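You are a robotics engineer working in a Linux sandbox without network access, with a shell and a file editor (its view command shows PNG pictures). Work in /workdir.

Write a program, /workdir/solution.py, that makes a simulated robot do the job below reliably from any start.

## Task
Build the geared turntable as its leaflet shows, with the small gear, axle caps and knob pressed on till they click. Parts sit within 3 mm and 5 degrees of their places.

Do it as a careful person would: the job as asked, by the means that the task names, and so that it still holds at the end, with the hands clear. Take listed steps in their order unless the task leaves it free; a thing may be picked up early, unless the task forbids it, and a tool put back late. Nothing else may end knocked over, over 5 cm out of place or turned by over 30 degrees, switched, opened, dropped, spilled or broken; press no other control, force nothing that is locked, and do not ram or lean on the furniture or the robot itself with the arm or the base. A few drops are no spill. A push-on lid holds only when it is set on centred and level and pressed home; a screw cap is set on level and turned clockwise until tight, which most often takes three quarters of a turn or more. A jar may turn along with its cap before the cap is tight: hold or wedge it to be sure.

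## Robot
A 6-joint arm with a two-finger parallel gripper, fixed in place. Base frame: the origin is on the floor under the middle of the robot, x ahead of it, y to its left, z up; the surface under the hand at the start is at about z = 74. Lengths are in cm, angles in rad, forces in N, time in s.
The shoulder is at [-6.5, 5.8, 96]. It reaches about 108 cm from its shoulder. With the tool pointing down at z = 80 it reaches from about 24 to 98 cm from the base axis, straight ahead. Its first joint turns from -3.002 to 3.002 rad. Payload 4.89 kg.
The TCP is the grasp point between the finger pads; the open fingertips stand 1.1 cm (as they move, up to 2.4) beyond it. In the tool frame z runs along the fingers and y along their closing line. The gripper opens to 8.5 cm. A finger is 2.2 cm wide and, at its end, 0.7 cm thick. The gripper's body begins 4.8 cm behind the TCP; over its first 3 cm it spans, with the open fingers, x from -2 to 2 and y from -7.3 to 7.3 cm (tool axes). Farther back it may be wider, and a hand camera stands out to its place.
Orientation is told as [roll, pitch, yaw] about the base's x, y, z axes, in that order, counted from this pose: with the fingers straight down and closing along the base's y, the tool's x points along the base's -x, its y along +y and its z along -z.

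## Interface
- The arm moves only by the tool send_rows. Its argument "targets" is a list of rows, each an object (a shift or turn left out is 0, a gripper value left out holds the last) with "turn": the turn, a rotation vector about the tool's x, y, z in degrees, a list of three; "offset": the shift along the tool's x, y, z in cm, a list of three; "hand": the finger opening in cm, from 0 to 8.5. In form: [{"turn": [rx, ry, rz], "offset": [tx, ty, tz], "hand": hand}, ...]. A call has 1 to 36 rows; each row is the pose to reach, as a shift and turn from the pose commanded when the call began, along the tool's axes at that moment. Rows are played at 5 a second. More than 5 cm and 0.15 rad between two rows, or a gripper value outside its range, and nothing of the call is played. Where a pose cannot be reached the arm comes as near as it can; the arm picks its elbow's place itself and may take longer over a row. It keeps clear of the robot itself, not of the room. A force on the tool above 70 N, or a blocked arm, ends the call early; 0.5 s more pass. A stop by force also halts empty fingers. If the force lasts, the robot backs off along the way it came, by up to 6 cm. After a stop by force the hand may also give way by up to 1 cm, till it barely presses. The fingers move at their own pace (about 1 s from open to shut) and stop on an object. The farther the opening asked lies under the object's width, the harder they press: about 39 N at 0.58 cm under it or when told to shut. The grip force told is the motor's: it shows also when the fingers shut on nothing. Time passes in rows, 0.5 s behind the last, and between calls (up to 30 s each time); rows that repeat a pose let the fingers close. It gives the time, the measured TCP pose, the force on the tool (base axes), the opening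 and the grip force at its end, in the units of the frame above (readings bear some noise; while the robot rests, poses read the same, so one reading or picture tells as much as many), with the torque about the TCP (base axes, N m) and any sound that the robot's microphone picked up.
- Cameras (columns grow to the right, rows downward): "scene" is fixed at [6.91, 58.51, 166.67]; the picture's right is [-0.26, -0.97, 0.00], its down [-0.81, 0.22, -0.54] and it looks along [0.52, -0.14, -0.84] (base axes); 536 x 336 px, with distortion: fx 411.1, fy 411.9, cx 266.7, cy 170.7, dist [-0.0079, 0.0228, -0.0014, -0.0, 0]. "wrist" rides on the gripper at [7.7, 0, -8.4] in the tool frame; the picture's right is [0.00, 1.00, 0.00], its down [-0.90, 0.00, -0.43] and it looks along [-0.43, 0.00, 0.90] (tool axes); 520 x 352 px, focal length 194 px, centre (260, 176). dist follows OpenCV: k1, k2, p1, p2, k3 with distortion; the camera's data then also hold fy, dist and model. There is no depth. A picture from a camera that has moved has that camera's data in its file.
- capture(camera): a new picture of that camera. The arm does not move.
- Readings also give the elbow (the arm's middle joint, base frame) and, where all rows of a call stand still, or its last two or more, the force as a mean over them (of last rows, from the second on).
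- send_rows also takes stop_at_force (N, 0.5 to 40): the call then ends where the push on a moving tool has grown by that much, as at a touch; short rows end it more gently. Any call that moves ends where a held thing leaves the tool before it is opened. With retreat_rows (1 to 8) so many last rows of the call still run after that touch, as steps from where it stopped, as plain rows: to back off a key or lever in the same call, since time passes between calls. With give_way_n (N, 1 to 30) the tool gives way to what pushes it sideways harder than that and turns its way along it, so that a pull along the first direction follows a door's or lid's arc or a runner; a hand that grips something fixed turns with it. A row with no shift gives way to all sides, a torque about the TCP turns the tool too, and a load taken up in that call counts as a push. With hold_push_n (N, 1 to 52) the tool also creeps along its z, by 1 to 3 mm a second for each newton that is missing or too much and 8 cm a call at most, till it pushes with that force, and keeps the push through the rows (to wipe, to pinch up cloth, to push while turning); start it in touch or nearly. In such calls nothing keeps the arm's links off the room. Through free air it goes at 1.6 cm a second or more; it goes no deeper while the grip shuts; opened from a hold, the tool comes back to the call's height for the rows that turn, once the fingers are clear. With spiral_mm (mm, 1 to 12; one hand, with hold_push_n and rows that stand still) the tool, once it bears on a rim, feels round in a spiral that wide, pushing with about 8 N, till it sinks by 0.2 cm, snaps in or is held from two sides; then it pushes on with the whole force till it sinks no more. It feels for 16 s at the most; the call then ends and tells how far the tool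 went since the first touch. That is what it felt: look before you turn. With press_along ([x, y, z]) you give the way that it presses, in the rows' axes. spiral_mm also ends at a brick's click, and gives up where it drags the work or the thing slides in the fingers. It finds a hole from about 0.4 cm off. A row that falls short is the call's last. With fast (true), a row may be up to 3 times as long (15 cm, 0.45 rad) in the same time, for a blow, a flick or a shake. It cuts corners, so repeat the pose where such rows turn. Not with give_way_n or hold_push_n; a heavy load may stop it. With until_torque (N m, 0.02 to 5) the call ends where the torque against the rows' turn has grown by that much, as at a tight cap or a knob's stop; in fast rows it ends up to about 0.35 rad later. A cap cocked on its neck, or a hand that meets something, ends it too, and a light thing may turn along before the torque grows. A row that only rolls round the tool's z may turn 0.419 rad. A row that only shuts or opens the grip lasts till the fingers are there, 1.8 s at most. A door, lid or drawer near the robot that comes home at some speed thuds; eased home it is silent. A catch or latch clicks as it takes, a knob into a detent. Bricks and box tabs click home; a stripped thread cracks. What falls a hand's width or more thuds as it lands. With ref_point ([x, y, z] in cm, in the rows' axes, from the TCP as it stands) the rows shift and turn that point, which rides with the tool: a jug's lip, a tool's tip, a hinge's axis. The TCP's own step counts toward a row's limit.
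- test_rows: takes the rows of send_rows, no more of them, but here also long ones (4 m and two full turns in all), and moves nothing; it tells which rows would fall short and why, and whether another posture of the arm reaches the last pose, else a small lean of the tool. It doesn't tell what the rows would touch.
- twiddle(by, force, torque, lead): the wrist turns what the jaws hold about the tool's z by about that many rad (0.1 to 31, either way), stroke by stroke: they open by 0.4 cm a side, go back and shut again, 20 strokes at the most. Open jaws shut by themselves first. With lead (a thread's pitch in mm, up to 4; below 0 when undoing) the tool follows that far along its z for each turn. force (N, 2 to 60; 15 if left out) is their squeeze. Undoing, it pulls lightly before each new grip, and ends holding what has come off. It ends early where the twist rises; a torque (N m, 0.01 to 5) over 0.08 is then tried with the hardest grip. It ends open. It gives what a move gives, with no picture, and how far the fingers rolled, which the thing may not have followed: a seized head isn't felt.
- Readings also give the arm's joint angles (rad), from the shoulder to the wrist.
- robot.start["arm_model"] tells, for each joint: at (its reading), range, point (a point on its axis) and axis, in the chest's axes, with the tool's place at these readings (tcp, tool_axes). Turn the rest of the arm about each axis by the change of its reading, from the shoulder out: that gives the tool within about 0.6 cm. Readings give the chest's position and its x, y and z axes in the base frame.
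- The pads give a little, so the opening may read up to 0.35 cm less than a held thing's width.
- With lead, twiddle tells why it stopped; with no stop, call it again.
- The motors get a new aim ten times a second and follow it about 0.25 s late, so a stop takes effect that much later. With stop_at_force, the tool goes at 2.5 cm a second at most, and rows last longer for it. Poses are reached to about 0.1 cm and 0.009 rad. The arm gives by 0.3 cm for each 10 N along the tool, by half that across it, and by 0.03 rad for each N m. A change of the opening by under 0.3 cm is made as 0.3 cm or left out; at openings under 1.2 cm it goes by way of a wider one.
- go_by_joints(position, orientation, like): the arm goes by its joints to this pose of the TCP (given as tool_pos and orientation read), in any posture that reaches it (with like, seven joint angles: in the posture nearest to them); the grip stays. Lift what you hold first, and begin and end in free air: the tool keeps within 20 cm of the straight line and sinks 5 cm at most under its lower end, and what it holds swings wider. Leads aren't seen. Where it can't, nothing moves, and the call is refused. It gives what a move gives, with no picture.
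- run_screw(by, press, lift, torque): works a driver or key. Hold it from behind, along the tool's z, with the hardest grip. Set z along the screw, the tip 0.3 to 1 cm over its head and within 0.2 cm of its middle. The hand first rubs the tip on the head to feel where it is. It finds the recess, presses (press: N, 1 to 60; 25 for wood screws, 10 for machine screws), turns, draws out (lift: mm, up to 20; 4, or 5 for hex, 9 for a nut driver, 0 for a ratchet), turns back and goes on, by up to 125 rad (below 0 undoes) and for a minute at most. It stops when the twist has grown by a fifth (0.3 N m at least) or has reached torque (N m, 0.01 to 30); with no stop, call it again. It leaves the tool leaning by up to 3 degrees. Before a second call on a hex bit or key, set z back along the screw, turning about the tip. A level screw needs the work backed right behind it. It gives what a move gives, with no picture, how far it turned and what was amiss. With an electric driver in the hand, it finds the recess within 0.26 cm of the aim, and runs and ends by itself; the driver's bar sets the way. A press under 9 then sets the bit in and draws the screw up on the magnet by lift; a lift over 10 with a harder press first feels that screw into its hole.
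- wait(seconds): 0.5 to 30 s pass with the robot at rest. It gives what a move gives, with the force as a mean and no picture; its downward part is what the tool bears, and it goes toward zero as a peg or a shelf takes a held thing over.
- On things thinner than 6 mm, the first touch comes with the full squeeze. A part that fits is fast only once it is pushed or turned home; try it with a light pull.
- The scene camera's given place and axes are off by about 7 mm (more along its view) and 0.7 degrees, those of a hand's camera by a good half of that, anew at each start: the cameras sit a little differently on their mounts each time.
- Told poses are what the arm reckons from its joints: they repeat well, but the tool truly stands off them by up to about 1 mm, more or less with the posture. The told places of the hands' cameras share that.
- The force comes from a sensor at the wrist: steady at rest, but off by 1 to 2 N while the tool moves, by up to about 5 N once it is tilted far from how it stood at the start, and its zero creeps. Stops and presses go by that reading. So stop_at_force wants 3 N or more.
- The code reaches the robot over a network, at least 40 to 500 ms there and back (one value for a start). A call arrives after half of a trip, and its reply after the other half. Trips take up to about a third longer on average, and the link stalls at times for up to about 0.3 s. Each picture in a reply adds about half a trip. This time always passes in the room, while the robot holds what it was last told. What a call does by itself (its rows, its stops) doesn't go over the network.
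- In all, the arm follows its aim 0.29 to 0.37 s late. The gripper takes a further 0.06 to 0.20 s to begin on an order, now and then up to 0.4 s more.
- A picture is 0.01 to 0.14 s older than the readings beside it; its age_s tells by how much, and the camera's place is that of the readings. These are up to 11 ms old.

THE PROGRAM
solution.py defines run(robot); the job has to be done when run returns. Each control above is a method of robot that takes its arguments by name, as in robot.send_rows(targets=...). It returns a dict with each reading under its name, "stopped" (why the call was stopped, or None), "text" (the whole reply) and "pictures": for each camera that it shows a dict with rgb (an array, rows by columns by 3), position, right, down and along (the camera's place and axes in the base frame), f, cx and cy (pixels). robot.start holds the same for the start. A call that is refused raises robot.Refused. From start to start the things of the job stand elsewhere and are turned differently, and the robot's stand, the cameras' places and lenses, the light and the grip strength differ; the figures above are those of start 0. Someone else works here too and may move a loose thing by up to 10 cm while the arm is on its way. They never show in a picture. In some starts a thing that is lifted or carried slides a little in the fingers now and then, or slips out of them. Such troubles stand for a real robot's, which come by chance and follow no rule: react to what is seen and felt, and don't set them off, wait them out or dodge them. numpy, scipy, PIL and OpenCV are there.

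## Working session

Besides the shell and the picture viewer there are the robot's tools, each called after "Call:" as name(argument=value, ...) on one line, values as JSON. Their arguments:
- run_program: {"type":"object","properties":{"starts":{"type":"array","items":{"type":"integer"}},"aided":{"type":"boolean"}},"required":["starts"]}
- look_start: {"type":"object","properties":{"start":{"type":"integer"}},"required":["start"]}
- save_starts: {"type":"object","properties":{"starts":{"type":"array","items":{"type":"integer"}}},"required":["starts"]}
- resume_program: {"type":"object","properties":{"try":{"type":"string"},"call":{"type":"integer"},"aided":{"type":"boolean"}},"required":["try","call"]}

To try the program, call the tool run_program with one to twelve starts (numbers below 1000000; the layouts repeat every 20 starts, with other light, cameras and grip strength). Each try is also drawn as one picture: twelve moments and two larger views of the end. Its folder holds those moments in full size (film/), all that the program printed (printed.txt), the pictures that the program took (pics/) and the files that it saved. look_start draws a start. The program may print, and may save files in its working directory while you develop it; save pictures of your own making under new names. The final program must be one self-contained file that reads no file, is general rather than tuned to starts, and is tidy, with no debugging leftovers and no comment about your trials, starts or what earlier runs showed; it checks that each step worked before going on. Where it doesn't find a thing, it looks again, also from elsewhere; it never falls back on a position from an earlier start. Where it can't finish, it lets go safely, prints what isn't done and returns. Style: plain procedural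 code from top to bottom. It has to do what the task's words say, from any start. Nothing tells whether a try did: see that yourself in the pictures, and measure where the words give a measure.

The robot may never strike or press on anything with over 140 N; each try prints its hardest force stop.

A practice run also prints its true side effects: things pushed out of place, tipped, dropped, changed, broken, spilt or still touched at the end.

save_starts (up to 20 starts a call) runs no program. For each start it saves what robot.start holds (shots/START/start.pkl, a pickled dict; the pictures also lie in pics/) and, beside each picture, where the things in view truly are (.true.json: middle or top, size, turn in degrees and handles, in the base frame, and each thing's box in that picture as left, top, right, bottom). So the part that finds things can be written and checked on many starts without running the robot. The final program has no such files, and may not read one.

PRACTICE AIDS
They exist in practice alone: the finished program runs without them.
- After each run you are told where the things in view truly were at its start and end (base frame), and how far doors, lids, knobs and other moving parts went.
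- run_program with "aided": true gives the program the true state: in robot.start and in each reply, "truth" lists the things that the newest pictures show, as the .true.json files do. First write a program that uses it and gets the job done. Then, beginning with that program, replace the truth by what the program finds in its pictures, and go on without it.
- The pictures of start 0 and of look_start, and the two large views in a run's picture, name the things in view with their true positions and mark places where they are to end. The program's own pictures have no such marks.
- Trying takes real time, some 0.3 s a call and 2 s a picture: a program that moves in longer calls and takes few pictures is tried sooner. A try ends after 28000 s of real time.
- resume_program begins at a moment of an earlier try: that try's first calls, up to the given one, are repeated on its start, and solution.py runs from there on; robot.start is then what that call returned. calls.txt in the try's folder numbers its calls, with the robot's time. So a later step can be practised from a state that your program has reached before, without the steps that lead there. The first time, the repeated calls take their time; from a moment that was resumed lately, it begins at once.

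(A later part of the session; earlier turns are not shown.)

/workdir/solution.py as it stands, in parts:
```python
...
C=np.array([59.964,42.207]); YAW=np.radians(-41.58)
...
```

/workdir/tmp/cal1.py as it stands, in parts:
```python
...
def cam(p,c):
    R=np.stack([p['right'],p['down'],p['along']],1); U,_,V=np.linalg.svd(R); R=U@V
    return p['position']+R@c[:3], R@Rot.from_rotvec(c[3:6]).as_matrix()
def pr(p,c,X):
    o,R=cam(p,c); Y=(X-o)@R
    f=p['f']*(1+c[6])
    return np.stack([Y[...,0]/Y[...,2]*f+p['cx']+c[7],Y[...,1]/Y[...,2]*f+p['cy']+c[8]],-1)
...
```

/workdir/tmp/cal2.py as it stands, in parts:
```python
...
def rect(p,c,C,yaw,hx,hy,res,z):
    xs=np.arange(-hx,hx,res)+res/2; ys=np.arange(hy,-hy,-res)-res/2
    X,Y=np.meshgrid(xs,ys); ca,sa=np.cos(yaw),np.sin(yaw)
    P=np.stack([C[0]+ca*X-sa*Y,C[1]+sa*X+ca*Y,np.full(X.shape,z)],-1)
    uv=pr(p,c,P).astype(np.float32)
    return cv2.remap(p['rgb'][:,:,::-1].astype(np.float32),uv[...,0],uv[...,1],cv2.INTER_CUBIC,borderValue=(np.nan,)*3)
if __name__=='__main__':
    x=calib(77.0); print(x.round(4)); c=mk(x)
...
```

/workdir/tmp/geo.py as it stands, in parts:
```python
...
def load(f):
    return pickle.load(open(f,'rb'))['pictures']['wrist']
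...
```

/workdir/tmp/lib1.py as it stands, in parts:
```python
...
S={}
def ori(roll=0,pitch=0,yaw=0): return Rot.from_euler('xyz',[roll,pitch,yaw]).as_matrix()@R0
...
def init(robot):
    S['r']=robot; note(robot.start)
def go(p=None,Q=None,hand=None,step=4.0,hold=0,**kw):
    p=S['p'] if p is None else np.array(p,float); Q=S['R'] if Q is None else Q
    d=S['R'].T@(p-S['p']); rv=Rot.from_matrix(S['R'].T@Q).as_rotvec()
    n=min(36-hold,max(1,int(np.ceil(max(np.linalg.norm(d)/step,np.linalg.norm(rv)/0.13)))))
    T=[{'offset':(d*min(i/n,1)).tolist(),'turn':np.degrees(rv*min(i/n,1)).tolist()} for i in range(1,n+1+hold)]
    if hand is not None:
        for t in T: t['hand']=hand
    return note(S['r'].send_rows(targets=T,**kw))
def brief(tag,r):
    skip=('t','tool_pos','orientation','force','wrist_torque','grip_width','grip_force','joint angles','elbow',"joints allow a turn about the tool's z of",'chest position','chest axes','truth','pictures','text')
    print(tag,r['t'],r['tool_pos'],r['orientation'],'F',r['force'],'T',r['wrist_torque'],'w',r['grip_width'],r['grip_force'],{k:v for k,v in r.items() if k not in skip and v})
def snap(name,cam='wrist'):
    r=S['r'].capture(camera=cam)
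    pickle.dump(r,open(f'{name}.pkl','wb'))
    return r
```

View /workdir/tmp/a.png

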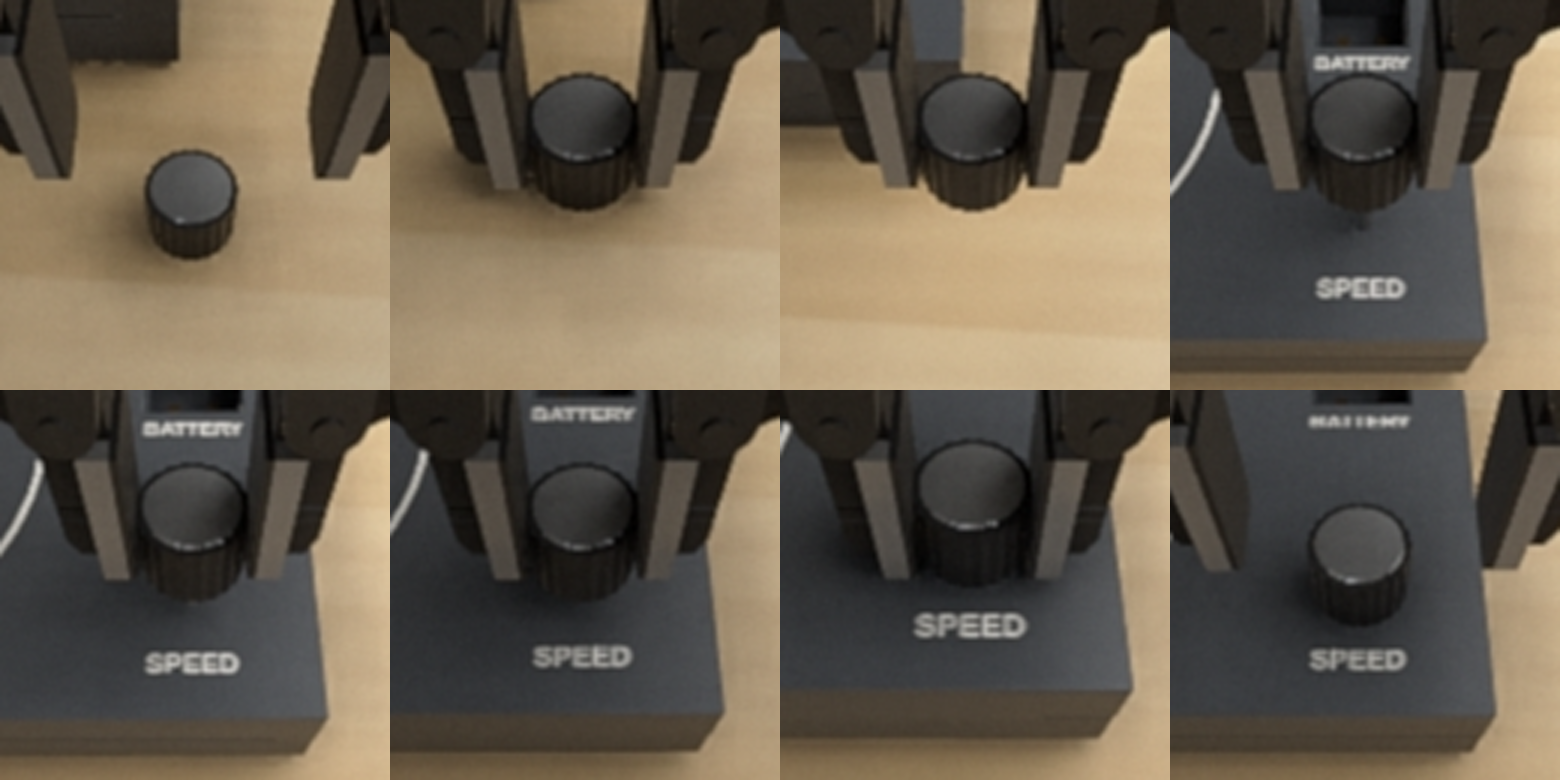

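```bash
cd /workdir
cat tmp/lib1.py > solution.py; cat >> solution.py <<'E'
def where(name,k=0):
    return [t for t in S['r'].capture(camera='scene')['truth'] if t['name']==name][k]['centre']
def run(robot):
    init(robot)
    go([30,47,90])
    for name,z in [('small gear',78),('model rocket',85)]:
        go([S['p'][0],S['p'][1],90])
        x,y,_=where(name) if name=='small gear' else (93.3,39.5,0)
        for j,(yaw,back) in enumerate(((-40,0),(-40,5),(80,0),(20,0)) if name=='small gear' else ((20,-5),(0,-7),(45,-7))):
            Q=ori(0,0,np.radians(yaw))
            if j==0: go(np.array([x,y,90])-Q[:,0]*back,Q)
            r=go(np.array([x,y,z])-Q[:,0]*back,Q); brief(name,r)
            snap(f'{name[:3]}{j}')
    go([80,25,92])
    Q=ori(0,np.radians(-40),np.radians(50)); go([84,28,88],Q); brief('s',go([88,33,81],Q)); snap('side0')
    Q=ori(0,np.radians(-45),np.radians(80)); go([84,28,88],Q); brief('s',go([80,34,81],Q)); snap('side1')
    Q=ori(0,np.radians(-45),np.radians(-10)); go([80,20,92],Q); brief('s',go([79,13,80],Q)); snap('side2')
    go([79,13,95])
E
```

```text
(no output)
```

Call:
run_program(starts=[0], aided=true)

```text
start 0: the program ran to its end; ended at 48 s after 31 calls; force stops 0; side effects: none; picture: runs/006_start0/film.png
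truly, at the start (base frame, cm): turntable base middle [62.7, 40.0, 76.8], turned -42.0 degrees; battery middle [50.8, 27.8, 76.0], turned -162.0 degrees; axle bearing middle [36.4, 58.2, 74.3], turned -94.0 degrees; planet gear middle [63.7, 69.5, 74.5], turned -37.0 degrees; axle bearing middle [55.6, 56.3, 74.3], turned 27.0 degrees; planet gear middle [45.0, 66.2, 74.5], turned -72.0 degrees; axle bearing middle [50.6, 75.1, 74.3], turned -136.0 degrees; planet gear middle [41.3, 43.2, 74.5], turned 168.0 degrees; ring gear middle [90.1, 11.0, 75.5], turned -103.0 degrees; platter middle [79.9, 48.7, 75.3], turned -48.0 degrees; model rocket middle [93.3, 39.5, 78.2], turned -84.0 degrees; axle cap middle [67.8, 63.2, 74.5], turned -83.0 degrees; axle cap middle [39.0, 35.7, 74.5], turned -139.0 degrees; axle cap middle [40.4, 62.1, 74.5], turned -103.0 degrees; small gear middle [30.6, 47.2, 75.0], turned 75.0 degrees; speed knob middle [62.5, 21.9, 74.9], turned -42.0 degrees
truly, at the end (base frame, cm): turntable base middle [62.7, 40.0, 76.8], turned -42.0 degrees; battery middle [50.8, 27.8, 76.0], turned -162.0 degrees; axle bearing middle [36.4, 58.2, 74.3], turned -94.0 degrees; planet gear middle [63.7, 69.5, 74.5], turned -37.0 degrees; axle bearing middle [55.6, 56.3, 74.3], turned 27.0 degrees; planet gear middle [45.0, 66.2, 74.5], turned -72.0 degrees; axle bearing middle [50.6, 75.1, 74.3], turned -136.0 degrees; planet gear middle [41.3, 43.2, 74.5], turned 168.0 degrees; ring gear middle [90.1, 11.0, 75.5], turned -103.0 degrees; platter middle [79.9, 48.7, 75.3], turned -48.0 degrees; model rocket middle [93.3, 39.5, 78.2], turned -84.0 degrees; axle cap middle [67.8, 63.2, 74.5], turned -83.0 degrees; axle cap middle [39.0, 35.7, 74.5],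 turned -139.0 degrees; axle cap middle [40.4, 62.1, 74.5], turned -103.0 degrees; small gear middle [30.6, 47.2, 75.0], turned 75.0 degrees; speed knob middle [62.5, 21.9, 74.9], turned -42.0 degrees
small gear 7.5 [30.61, 47.17, 78.05] [-0.002, 0.0, -0.694] F [1.0, -0.3, 0.1] T [0.05, 0.15, 0.01] w 8.51 0.1 {}
small gear 9.2 [34.38, 43.99, 77.95] [-0.002, 0.002, -0.705] F [1.2, 0.6, 0.0] T [-0.09, 0.16, 0.0] w 8.51 0.1 {}
small gear 13.9 [30.67, 47.23, 77.98] [-0.002, -0.003, 1.395] F [0.6, -0.7, 0.6] T [0.09, 0.1, -0.01] w 8.51 0.1 {}
small gear 17.0 [30.59, 47.14, 78.0] [0.002, 0.002, 0.347] F [0.7, 0.2, 0.1] T [-0.02, 0.12, -0.01] w 8.51 0.1 {}
model rocket 24.3 [88.72, 37.83, 85.09] [0.0, 0.0, 0.349] F [1.5, 0.0, 1.3] T [0.0, 0.22, 0.01] w 8.51 0.1 {}
model rocket 26.2 [86.31, 39.49, 84.99] [-0.002, 0.0, 0.0] F [1.0, 0.7, -0.4] T [-0.08, 0.15, -0.01] w 8.51 0.1 {}
model rocket 28.9 [88.4, 34.59, 85.05] [0.002, -0.002, 0.785] F [0.5, 0.5, 0.4] T [-0.09, 0.09, 0.01] w 8.51 0.2 {}
s 34.7 [87.98, 32.97, 80.96] [-0.003, -0.694, 0.876] F [1.6, -0.1, 0.2] T [0.03, 0.17, 0.15] w 8.51 0.2 {}
s 39.6 [80.01, 33.97, 81.05] [0.002, -0.785, 1.393] F [1.1, 0.7, -0.4] T [-0.03, 0.11, 0.11] w 8.51 0.2 {}
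s 45.2 [79.02, 13.02, 80.03] [-0.004, -0.789, -0.173] F [1.7, -1.0, 0.2] T [0.17, 0.21, 0.11] w 8.51 0.1 {}
```

```bash
cd /workdir; cat > tmp/m1.py <<'E'
from cal2 import *
import warnings; warnings.simplefilter('ignore')
c=np.load('tmp/c0.npy')
def L(n,r='006'): return load(f'runs/{r}_start0/{n}.pkl')
def side(p,X,h,z0,z1,res=0.02):
    o,_=cam(p,c); d=np.r_[np.array(X)-o[:2],0]; d/=np.linalg.norm(d); t=np.array([d[1],-d[0],0])
    a,b=np.meshgrid(np.arange(-h,h,res)+res/2,np.arange(z1,z0,-res)-res/2)
    P=np.r_[X,0]+a[...,None]*t; P[...,2]=b
    uv=pr(p,c,P).astype(np.float32)
    im=cv2.remap(p['rgb'][:,:,::-1].copy(),uv[...,0],uv[...,1],cv2.INTER_CUBIC)
    for z in range(int(z0)+1,int(z1)+1):
        y=int((z1-z)/res); cv2.line(im,(0,y),(25,y),(255,0,0)); cv2.putText(im,str(z-74),(2,y-2),0,.4,(255,0,0))
    return im
def ticks(m,h,res):
    m=np.nan_to_num(m).clip(0,255).astype(np.uint8); n=m.shape[0]//2
    cv2.drawMarker(m,(n,n),(255,255,255),0,10)
    for k in np.arange(0.5,h,0.5): cv2.line(m,(int(n+k/res),n-3),(int(n+k/res),n+3),(255,255,255)); cv2.line(m,(int(n-k/res),n-3),(int(n-k/res),n+3),(255,255,255))
    return m
if __name__=='__main__':
  q=[L(f'sma{j}') for j in range(4)]
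  row=[ticks(np.nanmean([rect(p,c,(30.6,47.2),0,2,2,0.0125,z) for p in q],0),2,.0125) for z in (74.9,75.0,75.1,75.2,76.1)]
  row2=[ticks(rect(p,c,(30.6,47.2),0,2,2,0.0125,75.1),2,.0125) for p in q]+[np.zeros((320,320,3),np.uint8)]
  a=side(L('side0'),(93.3,39.5),3,73,83); b=side(L('mod0'),(93.3,39.5),3,73,83)
  d=cv2.resize(L('side1')['rgb'][::-1,::-1,::-1][170:320,110:410],(1000,500),interpolation=cv2.INTER_CUBIC)
  cv2.imwrite('tmp/a.png',np.vstack([np.hstack(row),np.hstack(row2),np.hstack([a,b,d])]))
E
python3 tmp/m1.py
```

```text
(no output)
```

View /workdir/tmp/a.png

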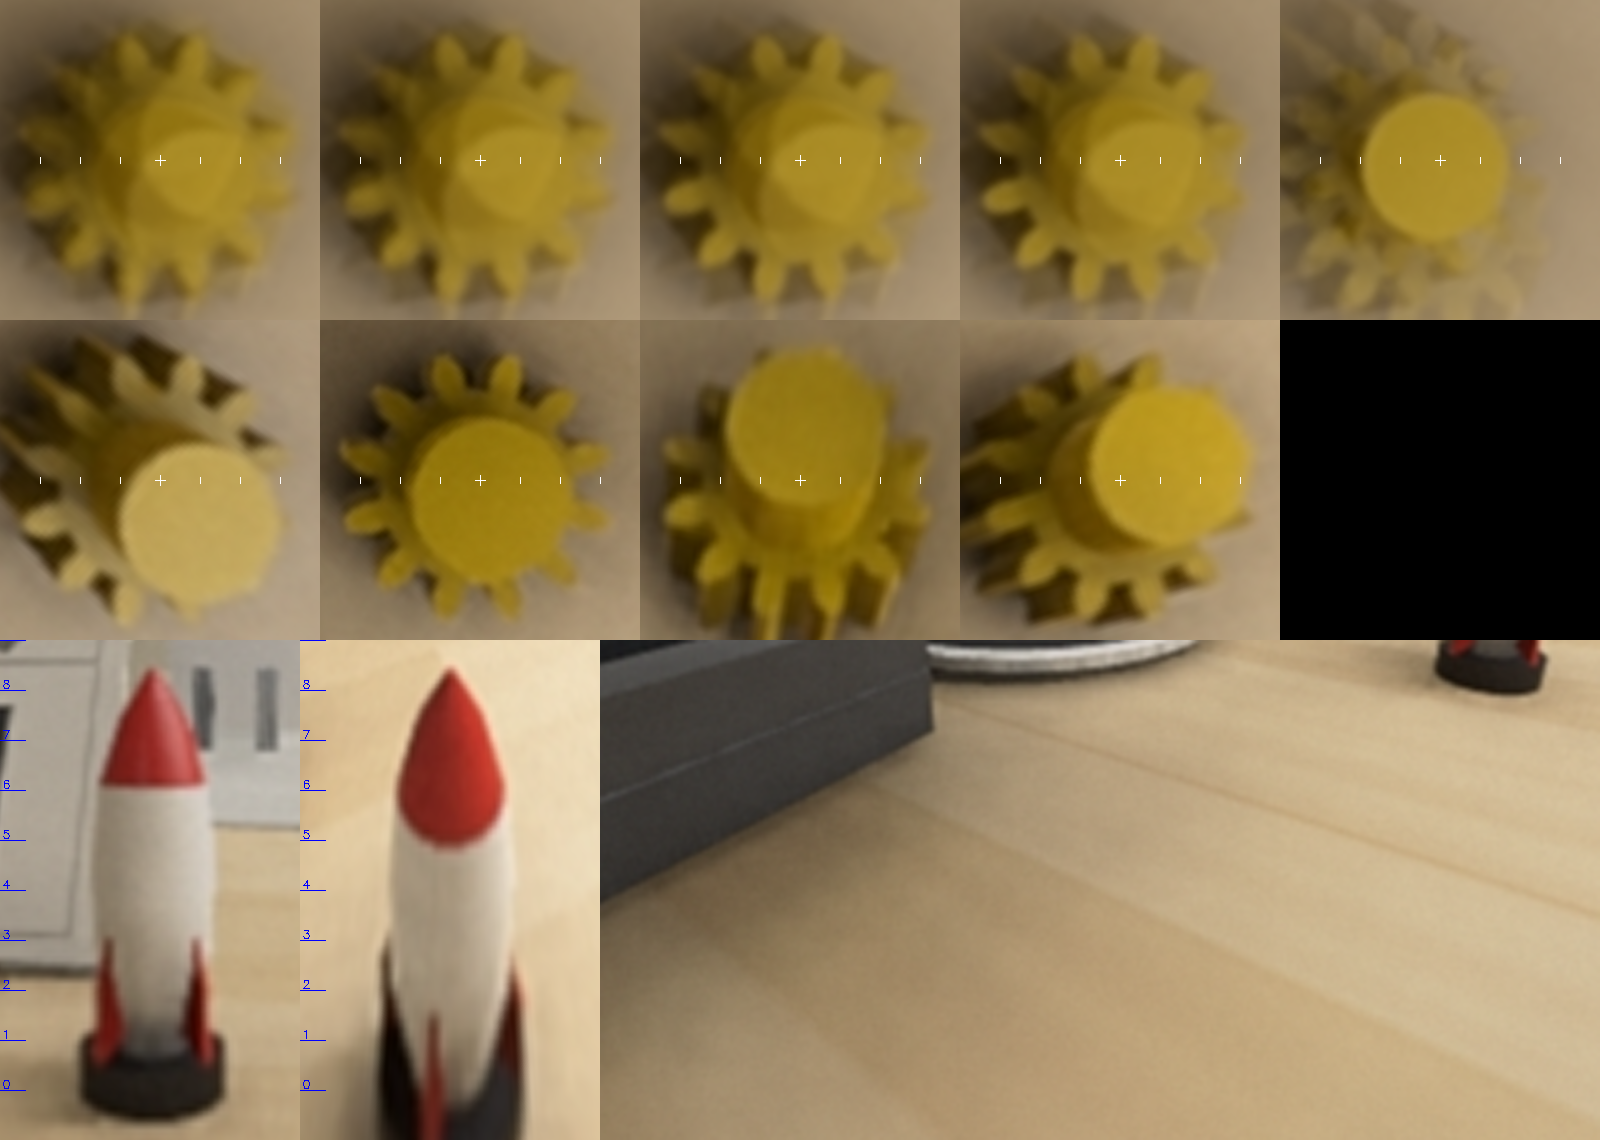

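```bash
cd /workdir; cat > tmp/m2.py <<'E'
from m1 import *
def polar(p,X,z,r0,r1,a,res=0.01):
    r=np.arange(r0,r1,res); P=np.stack([X[0]+np.outer(np.cos(a),r),X[1]+np.outer(np.sin(a),r),np.full((len(a),len(r)),z)],-1)
    uv=pr(p,c,P).astype(np.float32)
    return cv2.remap(p['rgb'][:,:,::-1].astype(np.float32),uv[...,0],uv[...,1],cv2.INTER_CUBIC,borderValue=(np.nan,)*3),r
def fitc(ps,X,z,r,w=0.15,side=0):
    a=np.linspace(0,2*np.pi,90,endpoint=False); x=np.r_[X,z,r]
    for it in range(4):
        obs=[]
        for p in ps:
            im,rr=polar(p,x,x[2],x[3]-w,x[3]+w,a,0.005); g=np.linalg.norm(im[:,8:]-im[:,:-8],axis=2); k=np.nan_to_num(g).argmax(1); ok=(k>0)&(k<g.shape[1]-1)
            o=cam(p,c)[0]; R=rr[k+4]; P=np.stack([x[0]+np.cos(a)*R,x[1]+np.sin(a)*R,np.full(90,x[2])],1)
            if side: ok&=side*((o-P)[:,0]*np.cos(a)+(o-P)[:,1]*np.sin(a))>-0.5
            obs.append(pr(p,c,P[ok]))
        s=least_squares(lambda x:np.concatenate([np.linalg.norm(bp(p,c,u,x[2])[:,:2]-x[:2],axis=1)-x[3] for p,u in zip(ps,obs)]),x,loss='cauchy',f_scale=0.02); x=s.x
    return np.round(x-[0,0,74,0],3),np.median(abs(s.fun)).round(3)
Q=lambda n:[L(f'{n}{j}','004') for j in range(3)]
if __name__=='__main__':
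  for n,X,lst in [('bear',(36.4,58.2),[(74.7,1.1),(74.7,.88),(74.7,.6),(74.7,.4)]),('cap',(39,35.7),[(75,.8)]),('knob',(62.5,21.9),[(75.8,1.2),(75.8,1.03)]),('pl',(41.3,43.2),[(75.1,.45)]),('plat',(79.9,48.7),[(75,7.15),(75,7.5),(76.6,2),(76.6,1.6),(75,2.5)]),('ring',(90.1,11),[(77,7.2),(77,6.9),(76.5,6.5)])]:
    for z,r in lst: print(n,z,r,fitc(Q(n),X,z,r,0.1 if r<1.5 else 0.2))
  print('sun',fitc([L(f'sma{j}') for j in range(4)],(30.55,47.12),76.1,.9))
  rows=[]
  for z in (74.9,75.1,75.3):
    rows.append(np.nanmedian([rect(p,c,(90.1-6.2,11),0,1.5,2.5,0.01,z) for p in Q('ring')],0)*2)
  a=cv2.resize(L('side2')['rgb'][::-1,::-1,::-1][80:205,140:315],(700,500),interpolation=cv2.INTER_CUBIC)
  b=cv2.resize(L('side1')['rgb'][::-1,::-1,::-1][100:200,120:320],(1000,500),interpolation=cv2.INTER_CUBIC)
  pl=cv2.resize(ticks(rect(Q('pl')[1],c,(41.3,43.2),0,3,3,.01,75.1),3,.01)[50:550],(600,500))
  cv2.imwrite('tmp/a.png',np.vstack([np.hstack([np.nan_to_num(r).clip(0,255).astype(np.uint8) for r in rows]+[a]),np.hstack([b,pl])]))
E
python3 tmp/m2.py
```

```text
bear 74.7 1.1 (array([36.303, 58.111,  0.646,  1.105]), np.float64(0.019))
bear 74.7 0.88 (array([36.301, 58.108,  0.646,  0.868]), np.float64(0.016))
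bear 74.7 0.6 (array([36.302, 58.11 ,  0.663,  0.601]), np.float64(0.015))
bear 74.7 0.4 (array([36.409, 58.204,  0.647,  0.482]), np.float64(0.02))
cap 75 0.8 (array([38.995, 35.604,  0.934,  0.775]), np.float64(0.015))
knob 75.8 1.2 (array([62.484, 21.814,  1.771,  1.164]), np.float64(0.012))
knob 75.8 1.03 (array([62.49 , 21.81 ,  1.754,  1.015]), np.float64(0.01))
pl 75.1 0.45 (array([41.3  , 43.154,  1.121,  0.452]), np.float64(0.014))
plat 75 7.15 (array([79.746, 48.648,  1.084,  7.069]), np.float64(0.015))
plat 75 7.5 (array([79.758, 48.64 ,  0.996,  7.48 ]), np.float64(0.019))
plat 76.6 2 (array([79.746, 48.646,  2.62 ,  2.223]), np.float64(0.017))
plat 76.6 1.6 (array([79.786, 48.628,  2.493,  1.563]), np.float64(0.025))
plat 75 2.5 (array([79.743, 48.651,  1.079,  2.627]), np.float64(0.02))
ring 77 7.2 (array([90.075, 10.887,  2.849,  7.194]), np.float64(0.015))
ring 77 6.9 (array([90.076, 10.887,  2.848,  7.195]), np.float64(0.013))
ring 76.5 6.5 (array([90.151, 10.865,  2.882,  6.461]), np.float64(0.035))
sun (array([30.544, 47.112,  2.076,  0.903]), np.float64(0.017))
```

View /workdir/tmp/a.png

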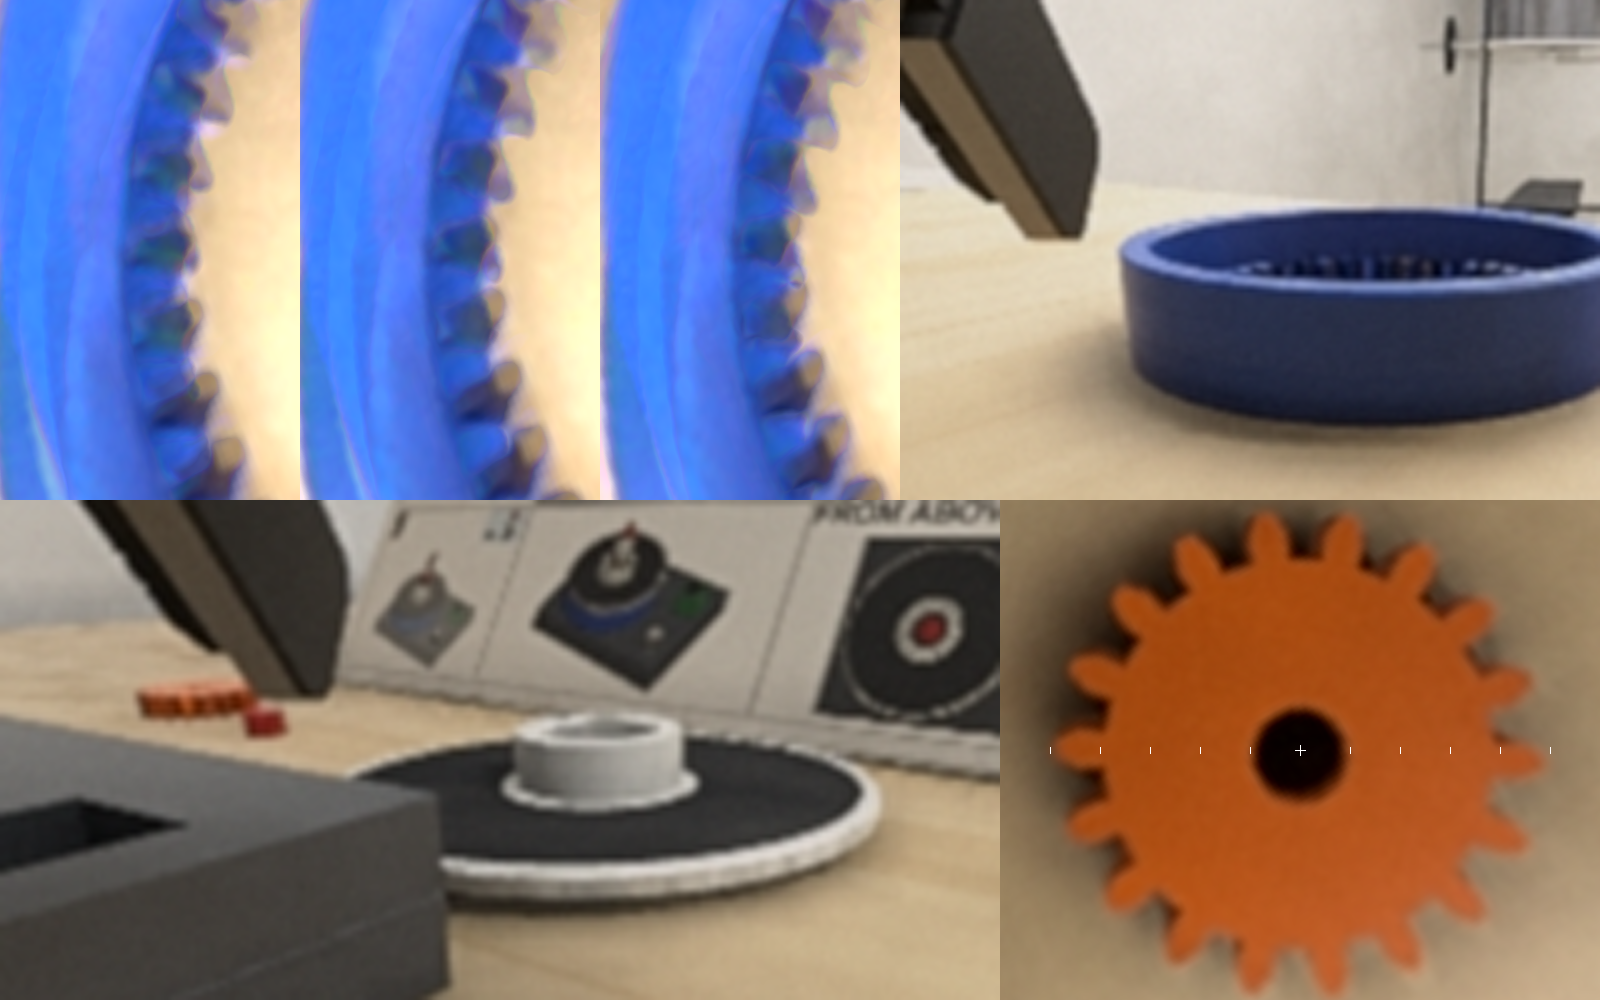

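```bash
cd /workdir
cat > tmp/m3.py <<'E'
from m2 import *
a=np.radians(np.arange(0,360,0.225))
rows=[]
for p in Q('ring'):
    im,r=polar(p,(90.075,10.887),75.1,5,7.3,a,0.0125); im=np.nan_to_num(im).transpose(1,0,2)
    im=(255*(im.clip(0,255)/255)**0.6).astype(np.uint8)
    for rr in (5.5,6,6.5): cv2.line(im,(0,int((rr-5)/.0125)),(30,int((rr-5)/.0125)),(0,0,255))
    rows.append(im)
cv2.imwrite('tmp/a.png',np.vstack(rows))
E
python3 tmp/m3.py
cat tmp/lib1.py > solution.py; cat >> solution.py <<'E'
def run(robot):
    init(robot)
    T=robot.start['truth']; b=[t for t in T if t['name']=='turntable base'][0]
    y=np.radians(b['yaw']); C=np.array(b['centre'][:2])-3.5*np.array([np.cos(y),np.sin(y)])
    az=np.arctan2(C[1],C[0]-6)-0.2
    go([*S['p'][:2],104]); go([*C,104],ori(0,0,az)); k=0
    for dy,back,z in ((0,0,104),(-1.2,2,100),(-2.4,3,100),(-2.4,4,85),(-0.8,0,84),(0.8,7,85),(2.4,2,84),(2.4,3,100),(1.2,2,100)):
        Q=ori(0,0,az+dy); r=go(np.r_[C,z]-Q[:,0]*back,Q,hand=0.5 if z>90 else 8.5); snap(f'v{k}'); k+=1
    print(r['tool_pos'])
E
```

```text
Traceback (most recent call last):
  File "/workdir/tmp/m3.py", line 7, in <module>
    for rr in (5.5,6,6.5): cv2.line(im,(0,int((rr-5)/.0125)),(30,int((rr-5)/.0125)),(0,0,255))
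                           ~~~~~~~~^^^^^^^^^^^^^^^^^^^^^^^^^^^^^^^^^^^^^^^^^^^^^^^^^^^^^^^^^^^
cv2.error: OpenCV(4.12.0) :-1: error: (-5:Bad argument) in function 'line'
> Overload resolution failed:
>  - Layout of the output array img is incompatible with cv::Mat
>  - Expected Ptr<cv::UMat> for argument 'img'
```

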